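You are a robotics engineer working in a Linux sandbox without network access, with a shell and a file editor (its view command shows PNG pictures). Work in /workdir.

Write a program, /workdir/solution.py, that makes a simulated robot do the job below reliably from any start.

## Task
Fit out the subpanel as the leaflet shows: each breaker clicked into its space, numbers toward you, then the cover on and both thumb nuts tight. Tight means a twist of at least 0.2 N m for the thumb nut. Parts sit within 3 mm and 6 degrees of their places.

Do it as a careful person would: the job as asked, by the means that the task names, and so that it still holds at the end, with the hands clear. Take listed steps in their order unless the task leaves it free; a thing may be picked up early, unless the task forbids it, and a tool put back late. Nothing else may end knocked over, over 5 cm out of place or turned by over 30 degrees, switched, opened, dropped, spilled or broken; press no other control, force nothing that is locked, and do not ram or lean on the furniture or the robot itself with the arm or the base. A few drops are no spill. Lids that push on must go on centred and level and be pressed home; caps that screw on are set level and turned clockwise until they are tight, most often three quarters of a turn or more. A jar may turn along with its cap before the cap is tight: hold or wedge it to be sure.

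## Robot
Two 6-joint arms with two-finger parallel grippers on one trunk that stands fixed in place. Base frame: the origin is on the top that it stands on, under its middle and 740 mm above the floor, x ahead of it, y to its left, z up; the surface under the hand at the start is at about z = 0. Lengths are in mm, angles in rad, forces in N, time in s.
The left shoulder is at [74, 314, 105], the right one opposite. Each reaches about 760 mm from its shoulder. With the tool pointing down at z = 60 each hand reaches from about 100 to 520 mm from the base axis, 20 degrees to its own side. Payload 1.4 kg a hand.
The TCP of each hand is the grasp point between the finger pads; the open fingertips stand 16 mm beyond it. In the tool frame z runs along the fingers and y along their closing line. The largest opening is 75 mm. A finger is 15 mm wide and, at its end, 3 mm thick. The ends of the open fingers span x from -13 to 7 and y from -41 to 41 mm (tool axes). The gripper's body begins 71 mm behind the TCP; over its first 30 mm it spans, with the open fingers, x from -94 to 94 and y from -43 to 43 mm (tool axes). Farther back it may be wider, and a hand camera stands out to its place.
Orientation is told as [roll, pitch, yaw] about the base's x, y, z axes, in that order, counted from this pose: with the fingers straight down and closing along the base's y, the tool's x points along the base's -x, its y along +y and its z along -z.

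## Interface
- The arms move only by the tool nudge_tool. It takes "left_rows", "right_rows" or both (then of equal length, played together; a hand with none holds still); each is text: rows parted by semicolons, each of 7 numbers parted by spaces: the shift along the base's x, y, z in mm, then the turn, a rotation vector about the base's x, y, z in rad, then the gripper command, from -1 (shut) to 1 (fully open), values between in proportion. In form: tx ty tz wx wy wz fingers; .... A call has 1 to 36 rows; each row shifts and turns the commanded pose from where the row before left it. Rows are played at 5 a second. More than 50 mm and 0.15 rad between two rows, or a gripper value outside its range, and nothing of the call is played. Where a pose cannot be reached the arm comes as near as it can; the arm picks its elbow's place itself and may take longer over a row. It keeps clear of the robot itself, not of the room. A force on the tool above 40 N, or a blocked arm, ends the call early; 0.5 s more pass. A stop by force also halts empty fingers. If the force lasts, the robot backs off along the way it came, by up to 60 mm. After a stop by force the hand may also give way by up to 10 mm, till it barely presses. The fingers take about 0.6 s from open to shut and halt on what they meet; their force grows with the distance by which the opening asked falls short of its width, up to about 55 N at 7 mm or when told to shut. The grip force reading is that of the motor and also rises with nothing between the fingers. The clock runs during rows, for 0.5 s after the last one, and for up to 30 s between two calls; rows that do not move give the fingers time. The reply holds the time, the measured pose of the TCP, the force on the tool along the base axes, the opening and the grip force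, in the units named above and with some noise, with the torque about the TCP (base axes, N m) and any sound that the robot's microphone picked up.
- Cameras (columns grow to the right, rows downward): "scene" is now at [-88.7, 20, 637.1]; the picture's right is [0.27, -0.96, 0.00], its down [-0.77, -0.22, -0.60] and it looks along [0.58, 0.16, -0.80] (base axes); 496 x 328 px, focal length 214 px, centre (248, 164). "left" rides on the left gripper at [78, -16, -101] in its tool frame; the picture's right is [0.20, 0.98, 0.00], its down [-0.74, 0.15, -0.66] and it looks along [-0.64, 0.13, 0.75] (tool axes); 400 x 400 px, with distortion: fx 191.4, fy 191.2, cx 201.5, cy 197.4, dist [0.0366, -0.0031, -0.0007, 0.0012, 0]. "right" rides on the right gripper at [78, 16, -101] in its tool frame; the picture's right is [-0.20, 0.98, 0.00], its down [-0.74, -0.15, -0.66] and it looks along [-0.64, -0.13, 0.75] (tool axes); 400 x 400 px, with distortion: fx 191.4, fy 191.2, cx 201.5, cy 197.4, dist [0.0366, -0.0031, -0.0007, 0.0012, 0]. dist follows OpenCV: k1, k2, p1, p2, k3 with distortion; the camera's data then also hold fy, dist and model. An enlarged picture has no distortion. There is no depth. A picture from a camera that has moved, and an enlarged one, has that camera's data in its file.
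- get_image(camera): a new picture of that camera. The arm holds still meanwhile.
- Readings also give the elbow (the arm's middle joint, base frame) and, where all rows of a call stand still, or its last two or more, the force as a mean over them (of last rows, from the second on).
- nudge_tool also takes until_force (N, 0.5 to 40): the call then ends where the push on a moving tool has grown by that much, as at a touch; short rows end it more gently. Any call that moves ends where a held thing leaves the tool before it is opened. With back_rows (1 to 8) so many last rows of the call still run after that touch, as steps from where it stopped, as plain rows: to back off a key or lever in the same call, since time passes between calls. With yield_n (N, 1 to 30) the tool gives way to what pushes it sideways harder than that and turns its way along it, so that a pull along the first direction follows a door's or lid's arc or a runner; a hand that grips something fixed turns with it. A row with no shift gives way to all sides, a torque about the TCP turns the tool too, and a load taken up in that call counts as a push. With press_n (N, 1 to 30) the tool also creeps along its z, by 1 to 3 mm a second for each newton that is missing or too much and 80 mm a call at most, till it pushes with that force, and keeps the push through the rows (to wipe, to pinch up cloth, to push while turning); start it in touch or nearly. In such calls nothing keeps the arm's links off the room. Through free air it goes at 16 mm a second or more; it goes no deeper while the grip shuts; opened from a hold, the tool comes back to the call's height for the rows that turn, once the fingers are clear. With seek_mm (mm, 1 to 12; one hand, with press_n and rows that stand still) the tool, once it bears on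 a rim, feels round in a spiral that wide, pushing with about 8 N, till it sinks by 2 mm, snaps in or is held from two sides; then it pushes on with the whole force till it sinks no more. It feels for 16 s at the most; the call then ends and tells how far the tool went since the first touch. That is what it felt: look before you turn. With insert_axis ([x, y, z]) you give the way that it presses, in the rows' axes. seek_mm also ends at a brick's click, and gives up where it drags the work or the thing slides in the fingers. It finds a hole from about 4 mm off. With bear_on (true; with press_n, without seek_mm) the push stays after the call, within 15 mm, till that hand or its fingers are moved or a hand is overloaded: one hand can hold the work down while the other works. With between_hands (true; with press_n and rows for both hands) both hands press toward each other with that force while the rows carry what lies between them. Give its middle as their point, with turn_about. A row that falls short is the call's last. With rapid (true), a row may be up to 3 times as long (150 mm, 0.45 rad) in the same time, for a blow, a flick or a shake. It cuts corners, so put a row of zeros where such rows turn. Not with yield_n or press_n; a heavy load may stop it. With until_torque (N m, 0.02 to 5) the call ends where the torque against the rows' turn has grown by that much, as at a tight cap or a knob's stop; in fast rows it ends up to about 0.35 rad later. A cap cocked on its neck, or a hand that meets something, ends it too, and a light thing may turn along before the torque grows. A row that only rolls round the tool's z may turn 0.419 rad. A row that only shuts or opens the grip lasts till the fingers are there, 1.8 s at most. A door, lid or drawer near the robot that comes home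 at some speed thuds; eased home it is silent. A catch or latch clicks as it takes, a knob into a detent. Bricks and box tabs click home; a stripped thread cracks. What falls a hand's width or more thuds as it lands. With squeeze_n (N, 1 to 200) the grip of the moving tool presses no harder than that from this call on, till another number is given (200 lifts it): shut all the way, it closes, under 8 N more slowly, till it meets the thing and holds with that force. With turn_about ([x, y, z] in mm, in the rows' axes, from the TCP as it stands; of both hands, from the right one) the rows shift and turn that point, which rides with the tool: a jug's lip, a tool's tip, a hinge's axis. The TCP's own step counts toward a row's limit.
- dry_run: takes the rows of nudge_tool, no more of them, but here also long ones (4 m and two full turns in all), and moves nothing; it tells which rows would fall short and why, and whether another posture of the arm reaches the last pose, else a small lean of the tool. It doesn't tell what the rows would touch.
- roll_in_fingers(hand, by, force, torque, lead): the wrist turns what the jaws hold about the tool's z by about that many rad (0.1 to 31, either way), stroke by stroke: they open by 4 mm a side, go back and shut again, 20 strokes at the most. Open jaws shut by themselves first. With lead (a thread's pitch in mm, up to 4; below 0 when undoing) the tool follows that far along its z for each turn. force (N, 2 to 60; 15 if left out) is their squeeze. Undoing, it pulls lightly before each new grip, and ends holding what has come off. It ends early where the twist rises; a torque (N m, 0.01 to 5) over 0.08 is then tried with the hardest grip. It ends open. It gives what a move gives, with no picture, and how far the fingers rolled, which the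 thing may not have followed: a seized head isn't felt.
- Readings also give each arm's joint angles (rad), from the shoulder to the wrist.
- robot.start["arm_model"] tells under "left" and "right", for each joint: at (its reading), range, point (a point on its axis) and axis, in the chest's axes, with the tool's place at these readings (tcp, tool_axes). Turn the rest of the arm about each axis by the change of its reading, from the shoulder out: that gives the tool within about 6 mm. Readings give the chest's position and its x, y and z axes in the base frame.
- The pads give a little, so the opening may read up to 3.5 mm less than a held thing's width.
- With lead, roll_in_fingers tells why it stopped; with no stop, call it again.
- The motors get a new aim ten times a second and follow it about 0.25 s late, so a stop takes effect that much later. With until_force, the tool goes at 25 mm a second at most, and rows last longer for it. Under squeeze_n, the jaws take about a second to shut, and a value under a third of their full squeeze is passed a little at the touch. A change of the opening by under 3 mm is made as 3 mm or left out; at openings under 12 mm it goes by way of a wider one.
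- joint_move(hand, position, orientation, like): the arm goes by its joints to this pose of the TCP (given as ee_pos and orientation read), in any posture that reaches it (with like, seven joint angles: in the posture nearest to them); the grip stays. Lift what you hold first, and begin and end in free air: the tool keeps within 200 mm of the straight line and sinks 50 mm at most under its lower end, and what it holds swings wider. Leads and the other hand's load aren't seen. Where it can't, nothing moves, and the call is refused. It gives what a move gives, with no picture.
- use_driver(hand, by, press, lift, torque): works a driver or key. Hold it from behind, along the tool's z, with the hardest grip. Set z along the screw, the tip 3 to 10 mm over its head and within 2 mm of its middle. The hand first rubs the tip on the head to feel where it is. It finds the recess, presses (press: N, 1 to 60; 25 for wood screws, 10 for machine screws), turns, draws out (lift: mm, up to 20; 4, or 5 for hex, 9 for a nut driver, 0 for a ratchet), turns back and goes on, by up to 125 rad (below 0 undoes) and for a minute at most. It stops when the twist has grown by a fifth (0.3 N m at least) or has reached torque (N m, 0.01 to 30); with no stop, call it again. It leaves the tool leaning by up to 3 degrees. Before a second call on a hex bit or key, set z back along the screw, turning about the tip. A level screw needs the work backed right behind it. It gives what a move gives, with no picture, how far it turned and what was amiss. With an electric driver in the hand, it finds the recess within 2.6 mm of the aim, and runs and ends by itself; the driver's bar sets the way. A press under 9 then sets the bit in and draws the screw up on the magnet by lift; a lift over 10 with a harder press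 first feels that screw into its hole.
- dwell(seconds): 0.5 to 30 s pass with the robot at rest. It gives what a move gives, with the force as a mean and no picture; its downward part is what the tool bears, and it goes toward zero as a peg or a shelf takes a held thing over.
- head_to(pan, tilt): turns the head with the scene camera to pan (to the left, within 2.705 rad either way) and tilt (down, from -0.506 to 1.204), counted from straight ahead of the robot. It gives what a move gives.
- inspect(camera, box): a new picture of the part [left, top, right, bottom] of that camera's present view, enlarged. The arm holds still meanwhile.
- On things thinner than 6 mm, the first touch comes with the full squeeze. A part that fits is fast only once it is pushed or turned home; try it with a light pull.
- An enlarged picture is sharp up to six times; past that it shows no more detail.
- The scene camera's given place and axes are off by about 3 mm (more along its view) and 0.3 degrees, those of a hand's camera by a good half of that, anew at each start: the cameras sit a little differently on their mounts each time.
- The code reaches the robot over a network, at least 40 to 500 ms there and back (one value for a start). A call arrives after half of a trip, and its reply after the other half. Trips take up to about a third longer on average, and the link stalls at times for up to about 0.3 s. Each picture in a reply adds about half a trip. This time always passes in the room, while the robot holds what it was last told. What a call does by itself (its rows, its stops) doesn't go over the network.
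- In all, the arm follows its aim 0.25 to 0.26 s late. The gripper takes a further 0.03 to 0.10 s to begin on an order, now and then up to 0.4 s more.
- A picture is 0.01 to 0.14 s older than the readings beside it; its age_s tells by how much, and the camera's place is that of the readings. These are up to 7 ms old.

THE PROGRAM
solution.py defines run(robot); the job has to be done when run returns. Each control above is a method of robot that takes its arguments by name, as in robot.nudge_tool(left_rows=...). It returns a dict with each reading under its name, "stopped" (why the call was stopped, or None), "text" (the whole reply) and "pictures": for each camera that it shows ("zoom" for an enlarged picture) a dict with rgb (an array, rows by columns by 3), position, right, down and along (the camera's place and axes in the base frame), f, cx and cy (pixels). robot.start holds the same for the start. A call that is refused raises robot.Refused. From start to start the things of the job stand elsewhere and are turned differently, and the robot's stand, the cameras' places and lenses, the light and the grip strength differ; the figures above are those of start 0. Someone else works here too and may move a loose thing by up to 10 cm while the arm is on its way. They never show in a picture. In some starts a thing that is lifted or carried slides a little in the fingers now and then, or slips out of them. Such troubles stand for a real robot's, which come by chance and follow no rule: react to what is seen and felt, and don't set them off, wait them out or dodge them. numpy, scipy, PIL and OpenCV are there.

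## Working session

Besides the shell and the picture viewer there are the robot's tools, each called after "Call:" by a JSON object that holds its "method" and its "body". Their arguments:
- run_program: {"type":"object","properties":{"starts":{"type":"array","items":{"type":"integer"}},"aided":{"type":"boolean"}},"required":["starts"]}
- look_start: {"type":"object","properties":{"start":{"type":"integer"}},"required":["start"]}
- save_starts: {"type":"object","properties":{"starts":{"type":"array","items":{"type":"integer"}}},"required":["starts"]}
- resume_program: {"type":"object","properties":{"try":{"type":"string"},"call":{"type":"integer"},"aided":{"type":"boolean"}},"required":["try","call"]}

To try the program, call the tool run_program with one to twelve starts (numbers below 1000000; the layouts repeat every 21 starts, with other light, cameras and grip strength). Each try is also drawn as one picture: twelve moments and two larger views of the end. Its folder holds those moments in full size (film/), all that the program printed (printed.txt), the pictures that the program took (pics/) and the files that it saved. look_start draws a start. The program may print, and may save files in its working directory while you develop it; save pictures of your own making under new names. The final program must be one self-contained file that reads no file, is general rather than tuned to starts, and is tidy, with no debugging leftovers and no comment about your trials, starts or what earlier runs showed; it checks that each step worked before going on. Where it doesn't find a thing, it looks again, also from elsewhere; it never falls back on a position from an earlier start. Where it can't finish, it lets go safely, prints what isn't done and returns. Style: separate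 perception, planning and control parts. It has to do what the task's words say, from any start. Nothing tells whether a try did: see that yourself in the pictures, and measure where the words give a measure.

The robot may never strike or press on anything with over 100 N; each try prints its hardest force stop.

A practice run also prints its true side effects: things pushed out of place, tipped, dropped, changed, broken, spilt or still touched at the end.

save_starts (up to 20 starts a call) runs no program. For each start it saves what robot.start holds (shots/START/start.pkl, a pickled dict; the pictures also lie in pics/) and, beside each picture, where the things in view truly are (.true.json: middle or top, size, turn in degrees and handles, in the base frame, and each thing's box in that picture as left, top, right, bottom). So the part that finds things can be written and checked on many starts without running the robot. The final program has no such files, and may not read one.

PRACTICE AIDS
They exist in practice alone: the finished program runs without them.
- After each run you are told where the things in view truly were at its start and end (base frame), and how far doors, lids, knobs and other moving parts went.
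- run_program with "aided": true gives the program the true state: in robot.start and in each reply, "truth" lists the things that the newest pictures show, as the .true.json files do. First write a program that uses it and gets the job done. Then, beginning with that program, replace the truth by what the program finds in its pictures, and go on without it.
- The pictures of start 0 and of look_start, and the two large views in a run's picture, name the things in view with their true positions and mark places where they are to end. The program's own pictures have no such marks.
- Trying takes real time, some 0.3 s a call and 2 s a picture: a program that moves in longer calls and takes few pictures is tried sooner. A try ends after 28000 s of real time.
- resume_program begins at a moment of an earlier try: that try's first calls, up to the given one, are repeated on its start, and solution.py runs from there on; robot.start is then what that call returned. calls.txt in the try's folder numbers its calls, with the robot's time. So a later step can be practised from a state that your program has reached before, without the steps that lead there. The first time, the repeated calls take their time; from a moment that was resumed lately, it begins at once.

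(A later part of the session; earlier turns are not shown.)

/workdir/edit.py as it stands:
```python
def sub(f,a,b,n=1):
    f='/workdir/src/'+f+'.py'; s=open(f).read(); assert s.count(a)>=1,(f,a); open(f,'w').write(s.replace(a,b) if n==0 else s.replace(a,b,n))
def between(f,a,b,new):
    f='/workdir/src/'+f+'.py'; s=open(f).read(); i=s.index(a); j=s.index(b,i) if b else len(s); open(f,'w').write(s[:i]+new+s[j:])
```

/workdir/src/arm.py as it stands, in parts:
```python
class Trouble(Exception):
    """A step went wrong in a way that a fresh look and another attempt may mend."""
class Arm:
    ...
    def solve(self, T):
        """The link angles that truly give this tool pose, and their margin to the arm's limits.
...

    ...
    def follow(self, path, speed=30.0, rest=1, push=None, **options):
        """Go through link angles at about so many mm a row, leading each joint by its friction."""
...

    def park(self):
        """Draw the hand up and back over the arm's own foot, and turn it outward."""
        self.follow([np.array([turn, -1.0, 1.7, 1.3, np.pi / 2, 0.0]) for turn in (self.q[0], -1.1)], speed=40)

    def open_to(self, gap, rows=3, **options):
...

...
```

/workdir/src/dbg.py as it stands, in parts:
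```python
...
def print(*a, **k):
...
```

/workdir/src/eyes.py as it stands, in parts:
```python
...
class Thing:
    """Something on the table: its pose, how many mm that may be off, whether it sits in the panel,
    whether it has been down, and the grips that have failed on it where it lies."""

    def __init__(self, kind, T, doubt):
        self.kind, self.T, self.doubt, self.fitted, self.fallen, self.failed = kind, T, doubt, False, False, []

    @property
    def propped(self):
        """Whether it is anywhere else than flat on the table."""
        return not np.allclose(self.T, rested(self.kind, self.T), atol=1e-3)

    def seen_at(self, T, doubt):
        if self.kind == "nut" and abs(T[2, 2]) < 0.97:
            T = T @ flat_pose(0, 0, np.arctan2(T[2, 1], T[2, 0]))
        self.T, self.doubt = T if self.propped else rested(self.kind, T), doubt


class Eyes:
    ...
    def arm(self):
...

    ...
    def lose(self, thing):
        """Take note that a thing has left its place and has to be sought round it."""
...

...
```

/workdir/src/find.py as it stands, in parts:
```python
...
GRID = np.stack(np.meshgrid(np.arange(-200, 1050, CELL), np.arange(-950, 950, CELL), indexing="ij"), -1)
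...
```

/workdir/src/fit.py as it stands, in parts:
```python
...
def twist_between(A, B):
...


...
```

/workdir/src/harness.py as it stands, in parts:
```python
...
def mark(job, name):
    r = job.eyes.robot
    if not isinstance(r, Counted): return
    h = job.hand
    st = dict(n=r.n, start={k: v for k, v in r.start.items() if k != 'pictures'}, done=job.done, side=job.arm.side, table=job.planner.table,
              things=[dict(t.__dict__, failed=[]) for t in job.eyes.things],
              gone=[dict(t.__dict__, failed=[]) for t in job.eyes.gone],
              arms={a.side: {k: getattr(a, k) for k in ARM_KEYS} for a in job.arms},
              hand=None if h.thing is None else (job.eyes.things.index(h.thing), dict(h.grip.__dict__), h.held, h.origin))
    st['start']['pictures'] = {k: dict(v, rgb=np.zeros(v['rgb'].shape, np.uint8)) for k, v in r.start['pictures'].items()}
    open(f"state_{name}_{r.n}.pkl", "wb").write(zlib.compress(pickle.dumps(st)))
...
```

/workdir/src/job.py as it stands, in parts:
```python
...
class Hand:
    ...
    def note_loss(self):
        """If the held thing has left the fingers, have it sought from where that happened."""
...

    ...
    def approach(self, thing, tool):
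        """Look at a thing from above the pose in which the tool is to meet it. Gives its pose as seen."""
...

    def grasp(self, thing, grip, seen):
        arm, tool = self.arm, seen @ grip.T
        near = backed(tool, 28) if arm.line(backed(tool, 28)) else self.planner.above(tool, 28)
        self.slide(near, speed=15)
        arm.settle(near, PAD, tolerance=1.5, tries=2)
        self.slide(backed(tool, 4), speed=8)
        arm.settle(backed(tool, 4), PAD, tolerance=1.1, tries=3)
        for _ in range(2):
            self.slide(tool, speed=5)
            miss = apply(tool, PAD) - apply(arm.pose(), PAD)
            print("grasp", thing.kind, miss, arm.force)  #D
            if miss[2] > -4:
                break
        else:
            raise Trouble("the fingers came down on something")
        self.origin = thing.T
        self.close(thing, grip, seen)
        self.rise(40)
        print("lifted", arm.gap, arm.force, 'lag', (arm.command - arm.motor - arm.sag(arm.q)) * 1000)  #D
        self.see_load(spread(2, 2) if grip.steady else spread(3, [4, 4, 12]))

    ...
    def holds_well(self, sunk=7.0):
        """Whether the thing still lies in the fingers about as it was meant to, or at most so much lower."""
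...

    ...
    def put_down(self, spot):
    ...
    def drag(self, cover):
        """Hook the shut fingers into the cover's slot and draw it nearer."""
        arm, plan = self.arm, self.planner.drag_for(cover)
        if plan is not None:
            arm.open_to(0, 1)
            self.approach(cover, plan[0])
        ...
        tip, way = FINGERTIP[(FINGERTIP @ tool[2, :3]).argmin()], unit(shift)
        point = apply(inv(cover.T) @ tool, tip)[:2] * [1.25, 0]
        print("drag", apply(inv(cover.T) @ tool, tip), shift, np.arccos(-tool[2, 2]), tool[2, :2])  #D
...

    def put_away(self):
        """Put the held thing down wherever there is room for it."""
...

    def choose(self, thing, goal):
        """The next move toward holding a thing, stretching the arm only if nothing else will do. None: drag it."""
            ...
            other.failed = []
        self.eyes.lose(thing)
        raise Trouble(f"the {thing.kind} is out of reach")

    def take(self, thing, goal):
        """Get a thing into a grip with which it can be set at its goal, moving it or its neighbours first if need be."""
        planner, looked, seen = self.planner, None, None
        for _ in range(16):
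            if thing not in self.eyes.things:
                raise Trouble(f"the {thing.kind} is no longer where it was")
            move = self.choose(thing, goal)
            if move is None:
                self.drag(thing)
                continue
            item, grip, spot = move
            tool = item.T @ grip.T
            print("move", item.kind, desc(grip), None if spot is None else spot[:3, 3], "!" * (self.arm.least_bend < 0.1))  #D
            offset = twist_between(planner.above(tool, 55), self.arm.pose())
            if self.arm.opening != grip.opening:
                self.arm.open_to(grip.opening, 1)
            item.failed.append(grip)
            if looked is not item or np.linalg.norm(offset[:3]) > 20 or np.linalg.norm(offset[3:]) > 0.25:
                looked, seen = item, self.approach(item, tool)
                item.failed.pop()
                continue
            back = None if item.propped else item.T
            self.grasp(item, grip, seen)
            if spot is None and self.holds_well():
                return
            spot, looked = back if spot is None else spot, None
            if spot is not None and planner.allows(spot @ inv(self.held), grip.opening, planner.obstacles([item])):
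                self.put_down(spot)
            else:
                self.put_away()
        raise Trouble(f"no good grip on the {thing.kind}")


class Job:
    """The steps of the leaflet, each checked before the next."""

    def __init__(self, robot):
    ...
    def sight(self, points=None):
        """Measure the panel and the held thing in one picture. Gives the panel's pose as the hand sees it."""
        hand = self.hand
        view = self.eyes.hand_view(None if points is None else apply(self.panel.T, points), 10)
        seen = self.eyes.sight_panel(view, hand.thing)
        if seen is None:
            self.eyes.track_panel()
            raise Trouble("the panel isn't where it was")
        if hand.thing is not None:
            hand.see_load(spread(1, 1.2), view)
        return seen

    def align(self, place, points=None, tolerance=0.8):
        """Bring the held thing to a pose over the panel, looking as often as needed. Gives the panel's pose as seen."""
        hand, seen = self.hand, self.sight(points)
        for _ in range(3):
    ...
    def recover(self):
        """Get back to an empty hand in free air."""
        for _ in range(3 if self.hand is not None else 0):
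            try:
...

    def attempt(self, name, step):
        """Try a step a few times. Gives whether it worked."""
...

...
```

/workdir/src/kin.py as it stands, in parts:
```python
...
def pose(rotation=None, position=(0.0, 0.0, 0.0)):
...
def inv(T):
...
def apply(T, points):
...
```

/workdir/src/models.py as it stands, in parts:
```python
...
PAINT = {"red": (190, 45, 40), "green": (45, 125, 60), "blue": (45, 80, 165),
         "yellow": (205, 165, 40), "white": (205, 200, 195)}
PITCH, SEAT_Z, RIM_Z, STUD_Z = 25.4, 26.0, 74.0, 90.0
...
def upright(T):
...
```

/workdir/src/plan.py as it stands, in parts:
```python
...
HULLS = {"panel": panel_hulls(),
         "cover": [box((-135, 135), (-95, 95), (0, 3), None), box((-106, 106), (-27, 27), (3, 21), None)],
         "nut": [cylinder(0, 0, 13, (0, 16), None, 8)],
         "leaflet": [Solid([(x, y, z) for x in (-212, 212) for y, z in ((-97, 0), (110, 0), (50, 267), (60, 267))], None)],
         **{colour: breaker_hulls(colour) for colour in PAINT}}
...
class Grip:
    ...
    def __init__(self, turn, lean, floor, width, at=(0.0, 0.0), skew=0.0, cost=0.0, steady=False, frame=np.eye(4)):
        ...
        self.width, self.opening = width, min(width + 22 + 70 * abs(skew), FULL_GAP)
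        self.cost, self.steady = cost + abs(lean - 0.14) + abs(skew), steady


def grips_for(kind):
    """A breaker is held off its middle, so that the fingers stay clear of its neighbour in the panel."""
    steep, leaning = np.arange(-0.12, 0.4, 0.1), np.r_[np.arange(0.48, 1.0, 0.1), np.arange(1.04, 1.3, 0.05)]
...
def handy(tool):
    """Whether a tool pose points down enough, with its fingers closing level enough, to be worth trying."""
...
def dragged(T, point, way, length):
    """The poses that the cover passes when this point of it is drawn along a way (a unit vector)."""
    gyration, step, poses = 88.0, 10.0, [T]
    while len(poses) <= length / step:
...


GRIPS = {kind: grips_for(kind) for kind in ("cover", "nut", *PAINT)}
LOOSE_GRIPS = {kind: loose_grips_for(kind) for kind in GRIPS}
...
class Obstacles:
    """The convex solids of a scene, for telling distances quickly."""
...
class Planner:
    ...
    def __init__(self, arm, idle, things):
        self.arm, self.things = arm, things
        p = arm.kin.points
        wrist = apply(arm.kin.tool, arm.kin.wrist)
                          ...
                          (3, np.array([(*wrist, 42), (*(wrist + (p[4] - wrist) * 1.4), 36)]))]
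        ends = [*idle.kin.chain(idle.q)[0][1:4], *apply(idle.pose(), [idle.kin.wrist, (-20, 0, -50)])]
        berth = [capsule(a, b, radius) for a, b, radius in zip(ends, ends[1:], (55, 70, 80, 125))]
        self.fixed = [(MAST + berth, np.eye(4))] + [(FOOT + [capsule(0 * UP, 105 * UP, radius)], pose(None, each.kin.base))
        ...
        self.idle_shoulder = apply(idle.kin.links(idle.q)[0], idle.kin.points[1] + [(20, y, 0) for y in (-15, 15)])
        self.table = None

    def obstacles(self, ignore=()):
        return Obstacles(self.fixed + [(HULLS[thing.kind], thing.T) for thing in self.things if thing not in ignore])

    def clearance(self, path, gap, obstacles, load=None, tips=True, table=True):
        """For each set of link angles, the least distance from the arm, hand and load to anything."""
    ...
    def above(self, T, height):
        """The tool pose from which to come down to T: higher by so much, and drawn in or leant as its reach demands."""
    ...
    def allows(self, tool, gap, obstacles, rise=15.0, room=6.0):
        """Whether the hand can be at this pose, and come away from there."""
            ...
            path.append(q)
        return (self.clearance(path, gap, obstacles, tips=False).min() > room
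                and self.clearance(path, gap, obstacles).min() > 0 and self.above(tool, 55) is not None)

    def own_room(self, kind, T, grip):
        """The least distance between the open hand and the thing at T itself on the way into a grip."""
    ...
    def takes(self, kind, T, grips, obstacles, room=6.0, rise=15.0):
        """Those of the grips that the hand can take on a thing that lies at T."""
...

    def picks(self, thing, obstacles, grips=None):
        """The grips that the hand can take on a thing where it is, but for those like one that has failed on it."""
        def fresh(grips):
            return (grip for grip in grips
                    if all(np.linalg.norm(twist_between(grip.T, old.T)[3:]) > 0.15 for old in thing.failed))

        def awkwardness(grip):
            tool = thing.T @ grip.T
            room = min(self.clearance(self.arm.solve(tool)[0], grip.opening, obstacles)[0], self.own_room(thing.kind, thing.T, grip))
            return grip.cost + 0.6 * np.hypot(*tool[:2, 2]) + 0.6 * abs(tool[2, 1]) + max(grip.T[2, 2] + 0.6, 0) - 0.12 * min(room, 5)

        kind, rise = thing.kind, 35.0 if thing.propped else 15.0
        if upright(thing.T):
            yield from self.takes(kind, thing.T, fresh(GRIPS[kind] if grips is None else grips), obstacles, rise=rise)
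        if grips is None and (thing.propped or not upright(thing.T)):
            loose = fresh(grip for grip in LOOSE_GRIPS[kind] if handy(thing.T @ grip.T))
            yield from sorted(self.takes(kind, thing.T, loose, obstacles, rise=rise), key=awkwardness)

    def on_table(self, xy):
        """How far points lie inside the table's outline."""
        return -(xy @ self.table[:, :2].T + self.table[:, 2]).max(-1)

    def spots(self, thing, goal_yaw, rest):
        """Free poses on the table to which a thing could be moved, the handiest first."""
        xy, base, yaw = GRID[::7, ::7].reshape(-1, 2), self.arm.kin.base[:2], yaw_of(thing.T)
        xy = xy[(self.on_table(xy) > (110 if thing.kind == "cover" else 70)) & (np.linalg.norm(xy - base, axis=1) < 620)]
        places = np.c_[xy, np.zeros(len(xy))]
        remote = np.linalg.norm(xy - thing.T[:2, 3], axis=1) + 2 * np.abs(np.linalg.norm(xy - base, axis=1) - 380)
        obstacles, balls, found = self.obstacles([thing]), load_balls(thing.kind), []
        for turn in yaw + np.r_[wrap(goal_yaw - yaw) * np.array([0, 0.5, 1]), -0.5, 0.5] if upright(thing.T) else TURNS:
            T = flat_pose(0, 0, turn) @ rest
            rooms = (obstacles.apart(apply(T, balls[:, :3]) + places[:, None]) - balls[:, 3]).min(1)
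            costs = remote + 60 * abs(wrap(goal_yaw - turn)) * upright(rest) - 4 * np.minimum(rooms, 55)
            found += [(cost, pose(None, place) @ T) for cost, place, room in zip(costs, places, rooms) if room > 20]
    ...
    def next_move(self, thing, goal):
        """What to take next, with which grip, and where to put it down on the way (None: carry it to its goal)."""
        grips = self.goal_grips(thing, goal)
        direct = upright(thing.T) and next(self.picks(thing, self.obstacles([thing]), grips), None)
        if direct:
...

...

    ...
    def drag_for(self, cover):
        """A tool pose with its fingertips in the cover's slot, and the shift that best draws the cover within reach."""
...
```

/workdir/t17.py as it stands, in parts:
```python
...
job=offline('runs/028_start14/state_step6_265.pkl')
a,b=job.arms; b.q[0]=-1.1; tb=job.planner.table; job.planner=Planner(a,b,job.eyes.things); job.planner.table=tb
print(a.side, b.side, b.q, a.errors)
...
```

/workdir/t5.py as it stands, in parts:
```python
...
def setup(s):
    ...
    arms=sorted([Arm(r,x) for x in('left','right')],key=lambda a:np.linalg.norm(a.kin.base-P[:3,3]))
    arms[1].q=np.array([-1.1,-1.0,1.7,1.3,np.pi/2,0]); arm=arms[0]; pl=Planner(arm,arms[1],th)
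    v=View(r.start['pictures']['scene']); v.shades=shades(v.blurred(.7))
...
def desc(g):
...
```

View /tmp/m.png

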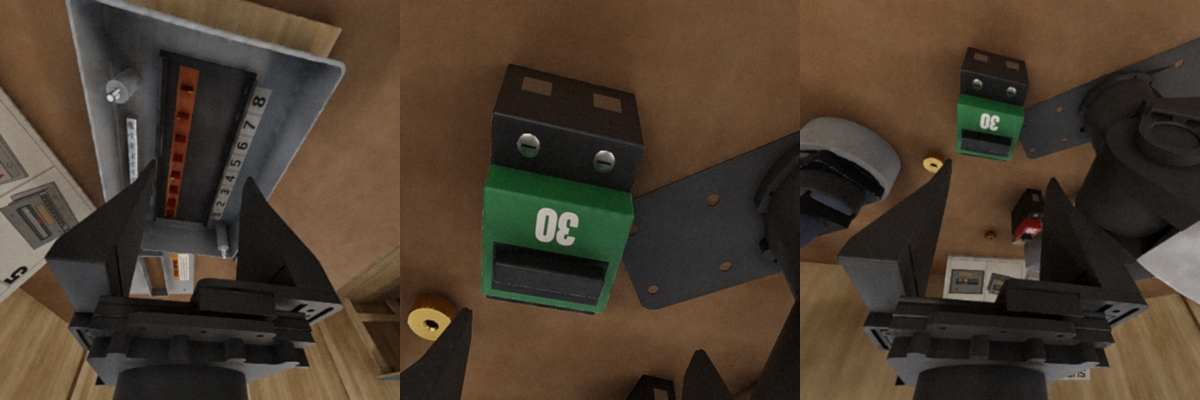

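```bash
cd /workdir && for f in runs/030_start*/log.txt runs/032_start*/log.txt; do grep -A4 "^drag" $f | grep "^drag\|hooked\|dragged\|look cover" | sed "s/^/$(echo $f | cut -c6-16) /" | cut -c1-140; done
```

```text
030_start20 drag [50.  -9.   3.5] [-115.   199.2    0. ] 0.7000000000000001 [ 0.1 -0.6]
030_start20   hooked [45.5 -8.2 14.8] [-2.8  0.2  3.9]
030_start20   dragged 233.56392923640962 [6.9 1.2 3.2] 14.37794415027778
030_start20 look cover 0.1 370 False [-57.5 -12.4   1.   -0.    0.1  -3. ]
030_start20 drag [50.   0.   3.5] [-222.2   59.5    0. ] 0.3000000000000005 [ 0.1 -0.3]
030_start20   hooked [48.8 -0.1 11. ] [5.  1.9 1.4]
030_start20   dragged 239.4383967549513 [5.6 1.2 1.4] -2.1667626065814325
030_start20 look cover 0.8 415 True [ -1.6 -17.4  -0.7  -0.4  -0.3  14.4]
032_start42 drag [-0.  -9.   3.5] [-199.2  115.     0. ] 0.9 [ 0.2 -0.8]
032_start42   hooked [-4.8 -6.6 13.3] [0.4 0.1 4.3]
032_start42   dragged 230.59818499188347 [ 5.5 -0.2  3.9] 11.820029164050997
032_start42 look cover 0.57 0.53 345 True [-0.  -8.  -2.3 -0.2  0.1 -0.9]
032_start45 drag [ 0.  -0.   3.5] [-162.6  162.6    0. ] 0.7999999999999998 [ 0.2 -0.7]
032_start45   hooked [-6.7  2.  12.4] [1.2 0.5 5.6]
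032_start45   dragged 234.89324402347813 [6.5 0.6 3.3] 12.334586043850942
032_start45 look cover 0.72 0.7 277 True [-5.7 -9.   2.3 -0.3  0.5 -1.4]
032_start51 drag [-0.   0.   3.5] [-162.6  162.6    0. ] 0.7999999999999998 [ 0.2 -0.7]
032_start51   hooked [-1.7  1.3 15.6] [5.8 1.8 0.6]
032_start51   dragged 235.1149176081737 [6.  1.9 3. ] 14.09898123281804
032_start51 look cover 0.8 0.74 306 True [ -9.1 -12.6   4.1  -0.2   0.5  -0.3]
032_start52 drag [-0.   0.   3.5] [-162.6  162.6    0. ] 0.5000000000000001 [-0.   0.5]
032_start52   hooked [ 2.4 -2.2  2.8] [ 7.5 -0.5  3.3]
032_start52   dragged 215.55633654965882 [ 6.3 -1.8  3.7] 0.586860581840444
032_start52 look cover 0.83 0.82 519 True [-39.8  36.6   1.3  -0.2   0.4 -26.5]
032_start53 drag [ 0.  -0.   3.5] [-148.5  148.5    0. ] 0.9 [ 0.2 -0.8]
032_start53   hooked [-4.6  1.5 15.9] [ 0.1 -0.6  4.3]
032_start53   dragged 213.10697245575926 [5.8 2.2 3.3] 15.657133402769034
032_start53 look cover 0.77 0.74 254 True [-8.  -9.7  4.4 -0.3  0.7 -0.8]
032_start56 drag [25.   0.   3.5] [-90.   0.   0.] 0.5000000000000001 [0.1 0.5]
032_start56   hooked [24.6  0.1  8.7] [2.5 1.2 7. ]
032_start56   dragged 82.4073446815027 [6.9 3.8 4.4] 9.590326545166626
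032_start56 look cover 0.85 0.84 355 True [ 2.  -5.   5.8  0.3  1.2  5.1]
032_start56 drag [25.  -0.   3.5] [-70.   0.   0.] 0.3000000000000005 [0.1 0.3]
032_start56   hooked [27.7 -1.4 10.3] [5.  5.5 3.6]
032_start56   dragged 55.734291411342156 [7.2 4.3 4.7] 9.427110903925332
032_start56 look cover 0.83 0.83 376 True [ 1.  -7.5  4.8  0.1  1.   4.4]
032_start61 drag [70.  -9.   3.5] [-115.   199.2    0. ] 0.9000000000000002 [ 0.2 -0.8]
032_start61   hooked [67.6 -4.3 18.7] [ 0.6 -0.6  3.6]
032_start61   dragged 236.78369072988104 [5.4 1.1 2.9] 16.994668002913375
032_start61 look cover 0.22 0.04 299 False [-113.7  -23.9    0.2    0.    -0.   -36.9]
032_start61 drag [70.  -0.   3.5] [-199.2  115.     0. ] 0.5000000000000003 [ 0.1 -0.5]
032_start61   hooked [69.3  0.4  8.9] [5.  0.7 1.7]
032_start61   dragged 231.7941106679794 [5.1 3.2 3.3] 4.1059432186597675
032_start61 look cover 0.81 0.78 384 True [ 24.9 -36.6   2.3  -0.7   0.1  23.1]
032_start62 drag [50.  -9.   3.5] [-115.   199.2    0. ] 0.7000000000000001 [ 0.1 -0.6]
032_start62   hooked [48.  -8.8 14.8] [ 1.7 -0.5  2.9]
032_start62   dragged 234.52147310218623 [4.7 0.9 3.1] 13.114905166105444
032_start62 look cover 0.78 0.75 371 True [ 25.6 -31.7  -1.3  -0.5   0.1  22.2]
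032_start62 drag [70.   9.   3.5] [-230.    0.    0.] 0.19999999999999946 [0.  0.2]
032_start62   hooked [73.3  9.7  0. ] [ 1.4 -0.1  4.8]
032_start62   dragged 243.69879523066777 [5.2 0.1 1. ] -1.0017220439584626
032_start62 look cover 0.82 0.82 425 True [-7.9  7.9 -0.6  0.1 -0.3  1. ]sed: -e expression #1, char 17: unknown option to 's'
sed: -e expression #1, char 17: unknown option to 's'
```

```bash
cd /workdir && python3 - <<'E'
from edit import *
sub('arm','(self.q[0], -1.1)','(self.q[0], -0.7)')
sub('plan','(55, 70, 80, 125)','(65, 84, 84, 125)')
sub('plan','gyration, step, poses = 88.0','gyration, step, poses = 125.0')
sub('job','[:2] * [1.25, 0]','[:2] * [1.1, 0]')
sub('job','if miss[2] > -4:','if miss[2] > -6.5:')
sub('plan','''        return Obstacles(self.fixed + [(HULLS[thing.kind], thing.T) for thing in self.things if thing not in ignore])
''','''        robot = [(solids, pose(None, self.arm.errors[6:9]) @ T) for solids, T in self.fixed]
        return Obstacles(robot + [(HULLS[thing.kind], thing.T) for thing in self.things if thing not in ignore])
''')
sub('plan','''        return (self.clearance(path, gap, obstacles, tips=False).min() > room
                and self.clearance(path, gap, obstacles).min() > 0 and self.above(tool, 55) is not None)
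''','''        if self.clearance(path, gap, obstacles, tips=False).min() < room or self.clearance(path, gap, obstacles).min() < 0:
            return False
        hover = self.above(tool, 55)
        return hover is not None and self.clearance(self.arm.solve(hover)[0], gap, obstacles)[0] > 3
''')
between('plan','    def picks(','    def on_table','''    def picks(self, thing, obstacles, grips=None):
        """The grips that the hand can take on a thing where it is, but for those like one that has failed on it.
        Those like the one that it is set for come first, and those close to the robot's own body last."""
        def untried(grips):
            return [grip for grip in grips if not any(grip.is_like(old, 0.15) for old in thing.failed)]

        def room(grip, obstacles):
            return self.clearance(self.arm.solve(thing.T @ grip.T)[0], grip.opening, obstacles, table=False)[0]

        def awkwardness(grip):
            tool, least = thing.T @ grip.T, min(room(grip, obstacles), self.own_room(kind, thing.T, grip), 5)
            return grip.cost + 0.6 * np.hypot(*tool[:2, 2]) + 0.6 * abs(tool[2, 1]) + max(grip.T[2, 2] + 0.6, 0) - 0.12 * least

        def possible(chosen):
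            if upright(thing.T):
                yield from self.takes(kind, thing.T, filter(chosen, untried(grips or GRIPS[kind])), obstacles, rise=rise)
            if grips is None and (thing.propped or not upright(thing.T)):
                loose = untried(grip for grip in LOOSE_GRIPS[kind] if chosen(grip) and handy(thing.T @ grip.T))
                yield from sorted(self.takes(kind, thing.T, loose, obstacles, rise=rise), key=awkwardness)

        def aimed_at(grip):
            return thing.aim is not None and grip.is_like(thing.aim, 0.22)

        kind, rise, robot, cramped = thing.kind, 35.0 if thing.propped else 15.0, self.obstacles(self.things), []
        yield from possible(aimed_at)
        for grip in possible(lambda grip: not aimed_at(grip)):
            if len(cramped) > 30 or room(grip, robot) > 25:
                yield grip
            else:
                cramped.append(grip)
        yield from cramped

''')
sub('plan','''        direct = upright(thing.T) and next(''','''        direct = grips and upright(thing.T) and next(''')
sub('plan','''        self.cost, self.steady = cost + abs(lean - 0.14) + abs(skew), steady
''','''        self.cost, self.steady = cost + abs(lean - 0.14) + abs(skew), steady

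    def is_like(self, other, angle):
        return np.vdot(self.T[:3, :3], other.T[:3, :3]) > 1 + 2 * np.cos(angle)
''')
sub('eyes','''    whether it has been down, and the grips that have failed on it where it lies."""''','''    whether it has been down, the grip that the hand is set for, and those that have failed on it where it lies."""''')
sub('eyes','''        self.kind, self.T, self.doubt, self.fitted, self.fallen, self.failed = kind, T, doubt, False, False, []
''','''        self.kind, self.T, self.doubt = kind, T, doubt
        self.fitted, self.fallen, self.aim, self.failed = False, False, None, []
''')
between('job','''        planner, looked, seen = self.planner, None, None''','''        raise Trouble(f"no good grip''','''        planner, looked, seen = self.planner, None, None
        if self.thing is not None:
            self.put_away()
        for _ in range(16):
            if thing not in self.eyes.things:
                raise Trouble(f"the {thing.kind} is no longer where it was")
            move = self.choose(thing, goal)
            if move is None:
                self.drag(thing)
                continue
            item, grip, spot = move
            tool = item.T @ grip.T
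            print("move", item.kind, desc(grip), None if spot is None else spot[:3, 3], "!" * (self.arm.least_bend < 0.1))  #D
            offset = twist_between(planner.above(tool, 55), self.arm.pose())
            if self.arm.opening != grip.opening:
                self.arm.open_to(grip.opening, 1)
            if looked is item and not grip.is_like(item.aim, 0.22):
                item.failed.append(item.aim)
            item.aim = None
            item.failed.append(grip)
            if looked is not item or np.linalg.norm(offset[:3]) > 20 or np.linalg.norm(offset[3:]) > 0.25:
                looked, seen = item, self.approach(item, tool)
                item.aim = item.failed.pop()
                continue
            back = None if item.propped else item.T
            self.grasp(item, grip, seen)
            if spot is None and self.holds_well():
                return
            spot, looked = back if spot is None else spot, None
            if spot is not None and planner.allows(spot @ inv(self.held), grip.opening, planner.obstacles([item])):
                self.put_down(spot)
            else:
                self.put_away()
''')
between('job','''        for _ in range(3 if self.hand is not None else 0):''','''    def attempt(''','''        hand = self.hand
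        for attempt in range(3 if hand is not None else 0):
            try:
                hand.note_loss()
                if attempt == 0:
                    hand.rise(40)
                if hand.thing is not None:
                    hand.put_away()
                return
            except (Trouble, self.robot.Refused) as trouble:
                print(f"Trouble with freeing the hand: {trouble}.")

''')
sub('harness','things=[dict(t.__dict__, failed=[])','things=[dict(t.__dict__, failed=[], aim=None)')
sub('harness','gone=[dict(t.__dict__, failed=[])','gone=[dict(t.__dict__, failed=[], aim=None)')
E
sed -i 's/np.array(\[-1.1,/np.array([-0.7,/' t5.py; sed -i 's/b.q\[0\]=-1.1/b.q[0]=-0.7/' t17.py
python3 t17.py | tail -n +20 | head -12; (python3 t5.py 0 1 2 3 4 5 6 7 8 9 > /tmp/a.txt &  python3 t5.py 10 11 12 13 14 15 17 18 19 > /tmp/b.txt; wait; cat /tmp/a.txt /tmp/b.txt)
```

```text
6
A1.0 1.09 [171. 285.  61.] wrist [235. 190. 190.] cam [229. 171.  53.] clear [13.]
A1.0 1.15 [172. 284.  60.] wrist [239. 184. 182.] cam [229. 171.  45.] clear [14.]
A1.1 1.2 [172. 284.  60.] wrist [242. 179. 175.] cam [229. 171.  38.] clear [16.]
A1.1 1.25 [172. 284.  59.] wrist [246. 174. 168.] cam [228. 172.  31.] clear [16.]
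A1.1s0.2 1.8 [173. 285.  60.] wrist [263. 196. 175.] cam [251. 186.  38.] clear [20.]
A1.1s0.2 1.85 [173. 285.  59.] wrist [268. 192. 168.] cam [250. 187.  31.] clear [20.]
A0.9 0.09 [ 2. -1. -1.  2.] [6.] [6.] True 2.1
A1.0 0.16 [5. 1. 1. 4.] [10.] [10.] True 1.9
A1.0 0.19 [6. 2. 2. 4.] [12.] [12.] True 1.8
A1.1 0.22 [8. 3. 2. 5.] [14.] [14.] True 1.7
A1.1 0.24 [9. 4. 3. 5.] [12.] [15.] True 1.6
0 25s gre A0.2|red A0.2|blu A-0.5 A0.2|whi A0.2|red A0.4|yel B1.0 A0.2|blu A0.5 A0.2|cov drag230/0.8 A0.4|nut A0.2|nut A0.2
1 22s gre A0.2|red A0.1|blu A0.8 A0.2|whi B0.6 A0.2|red A0.2|yel A1.0 A0.2|blu B0.6 A0.2|cov drag230/0.9 A0.7 A0.2|nut A0.2|nut A0.2
2 28s gre B0.1s0.2 A0.2|red A-0.0|blu A0.2|whi A0.4|red A0.2|yel B1.0 A0.2|blu A1.0 A0.2|cov drag230/0.7 A0.6 A0.4|nut A0.2|nut A0.2
3 22s gre A-0.1|red A0.2|blu B0.2s0.7 A0.2|whi A0.3|red A0.2|yel A1.1 A0.2|blu A0.4|cov drag230/0.8 A0.6 A0.2|nut A0.2|nut B0.5 A0.2
4 33s gre A0.2|red A0.2|blu B0.2 A0.2|whi A0.3|red B0.9 A0.2|yel ! ???|blu B0.9 A0.2|cov drag230/0.9 drag230/0.7 A0.6 A0.2|nut A0.2|nut A0.2
5 25s gre A0.2|red A0.2|blu B0.2 A0.2|whi A-0.1|red A0.2|yel B0.9 A0.2|blu A0.4|cov drag230/0.7 A0.5 A0.2|nut A0.2|nut B0.4
6 34s gre A-0.0 A0.2|red A-0.1|blu A0.1|whi A0.2|red A0.4|yel B1.1s0.7 A0.2|blu A0.7 A0.2|cov drag230/0.8 drag230/0.3 A0.4|nut A0.2|nut A0.2
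7 37s gre A0.5 A-0.0|red A0.2|blu A0.2|whi A0.4|red A0.3|yel A0.9 A0.2|blu A1.0 A0.2|cov drag230/0.8 A0.6 A0.2|nut B0.2|nut A0.2
8 18s gre A0.2|red A0.2|blu A0.2|whi A0.5 A0.2|red A0.2|yel A0.9 A0.2|blu A0.9 A0.2|cov drag230/0.8 A0.7 A0.4|nut B0.2|nut A0.2
9 28s gre A0.4 A0.2|red A0.2|blu A0.4 A-0.0|whi B0.5 A0.2|red A0.3|yel A1.0 A0.2|blu A0.8 A0.2|cov drag230/0.9 A0.7 A0.2|nut A0.2|nut A0.2
10 35s gre B0.2 A0.2|red A0.2|blu B-0.1 A-0.1|whi A0.2|red A0.2|yel B0.9 A0.2|blu A0.7 A0.2|cov drag150/0.5 A0.5 A0.4|nut B0.2|nut A0.2
11 20s gre A0.2|red A0.2|blu A-0.0|whi A0.6 A0.2|red A0.2|yel A0.8 A0.2|blu A1.0 A0.2|cov drag230/0.9 A0.7 A0.2|nut A0.2|nut A0.2
12 30s gre B0.2s0.7 A0.2|red A0.2|blu A0.2|whi A0.4|red A0.2|yel A1.0 A0.2|blu A0.7 A0.2|cov drag230/0.5 A0.5 A0.2|nut A-0.1|nut A0.2
13 23s gre A0.2|red B0.2 A0.2|blu B0.2 A0.1|whi A0.2|red A0.4|yel A0.5 A0.2|blu A0.7 A0.2|cov drag230/0.8 A0.4|nut A0.2|nut A0.2
14 24s gre A0.2|red A0.2|blu A-0.1|whi A0.3|red A0.2|yel A1.1s0.2 A0.2|blu A0.6 A0.2|cov drag130/0.4 A0.6 A0.4|nut A0.2|nut A0.2
15 25s gre A0.2|red A0.2|blu A0.2|whi A0.2|red A0.3|yel A0.8 A0.2|blu A0.8 A0.2|cov drag150/0.5 A0.7 A0.4|nut A0.2|nut A0.2
17 3s gre A0.3|red A0.2|blu A0.2|whi A0.2|red A0.2|yel A0.1|blu B1.1s0.2 A0.2|cov A-0.0|nut B0.3|nut B-0.3 A0.2
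18 100s gre B0.1 A-0.1|red A0.2|blu A0.6 A0.2|whi A0.5 A0.2|red A0.2|yel B1.0 A0.2|blu A0.6 A0.2|cov drag50/0.6 drag50/0.6 drag50/0.5 drag50/0.6 drag50/0.5 drag50/0.6|nut A0.2|nut A0.3
19 16s gre A0.2|red A0.2|blu A0.2|whi A0.2|red B0.6 A0.2|yel blu:A0.9 B1.1s0.7 A0.3|blu A0.2|cov drag230/1.1 drag230/0.5 A0.5 A0.2|nut A0.2|nut A0.2
```

```bash
cd /workdir && python3 - <<'E'
from edit import *
sub('plan','''            if len(cramped) > 30 or room(grip, robot) > 25:
                yield grip
''','''            while cramped and grip.cost > cramped[0].cost + 0.6:
                yield cramped.pop(0)
            if room(grip, robot) > 22:
                yield grip
''')
sub('plan','''        Those like the one that it is set for come first, and those close to the robot's own body last."""''','''        Those like the one that it is set for come first, and those close to the robot's own body later."""''')
sub('plan','''        self.arm, self.things = arm, things
''','''        self.arm, self.idle, self.things, self.table = arm, idle, things, None
''')
sub('plan','''        ends = [*idle.kin.chain''','''        self.note_robot()

    def note_robot(self):
        """Take note of the robot's own parts that stand still, as the idle arm is now."""
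        arm, idle = self.arm, self.idle
        ends = [*idle.kin.chain''')
sub('plan','''        self.table = None

    def obst''','''
    def obst''')
sub('arm','''        """Draw the hand up and back over the arm's own foot, and turn it outward."""
        self.follow([np.array([turn, -1.0, 1.7, 1.3, np.pi / 2, 0.0]) for turn in (self.q[0], -0.7)], speed=40)''','''        """Draw the hand up and back over the arm's own foot, and turn it outward by so much."""
        self.follow([np.array([turn, -1.0, 1.7, 1.3, np.pi / 2, 0.0]) for turn in (self.q[0], -outward)], speed=40)''')
sub('arm','def park(self):','def park(self, outward=0.7):')
sub('job','''        self.eyes.lose(thing)
        raise Trouble(f"the {thing.kind} is out of reach")''','''        idle = self.planner.idle
        if np.linalg.norm(thing.T[:3, 3] - idle.kin.base) < 380:
            idle.park(1.3 if idle.q[0] > -1 else 0.4)
            self.planner.note_robot()
        self.eyes.lose(thing)
        raise Trouble(f"the {thing.kind} is out of reach")''')
E
cat > t9.py <<'E'
from t5 import *
def drawmap(pl,th,extra=()):
    im=np.full((600,600,3),255,np.uint8)
    f=lambda p:np.round(np.c_[380-np.asarray(p)[:,1]*.45,500-np.asarray(p)[:,0]*.45]).astype(np.int32)
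    g=GRID[::3,::3].reshape(-1,2); 
    for p in f(g[pl.on_table(g)>0]): cv2.circle(im,tuple(p),1,(220,200,170),-1)
    for sol,T in pl.fixed+[(HULLS[t.kind],t.T) for t in th]:
        for s in sol: cv2.polylines(im,[cv2.convexHull(f(apply(T,s.vertices)))],True,(0,0,0))
    for T,k in extra: cv2.polylines(im,[cv2.convexHull(f(apply(T,HULLS[k][0].vertices)))],True,(255,0,0))
    return im
if __name__=='__main__':
    ims=[]
    for s in sys.argv[1:]:
        arm,pl,th,P=setup(int(s))
        th[:]=[t for t in th if t.kind not in PAINT]; t=th[1]; ex=[]; T0=t.T
        for i in range(4):
            t0=time.time(); m=pl.next_move(t,P@pose(None,(0,0,RIM_Z)))
            if m: break
            d=pl.drag_for(t); T,sh=d; pt=apply(inv(t.T)@T,[0,0,17])[:2]; L_=np.linalg.norm(sh); print(s,pt,sh,time.time()-t0); t.T=dragged(t.T,pt*[1.1,0],sh[:2]/L_,L_-10)[-1]; ex.append((t.T,'cover'))
        t.T=T0
        ims.append(drawmap(pl,th,ex))
    Image.fromarray(np.hstack(ims)).save('pics/m.png')
E
python3 t9.py 18 19
```

```text
18 [ 64.2 -12.7] [-48.3 -12.9   0. ] 2.7232046127319336
18 [44.3 -3.8] [35.4 35.4  0. ] 3.140526056289673
18 [ 64.4 -13. ] [-35.4 -35.4   0. ] 2.8399150371551514
18 [44.3 -3.8] [35.4 35.4  0. ] 3.0705997943878174
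19 [46.1 -2.5] [-162.6  162.6    0. ] 0.9467105865478516
19 [25.6 14. ] [-162.6  162.6    0. ] 1.922994613647461
```

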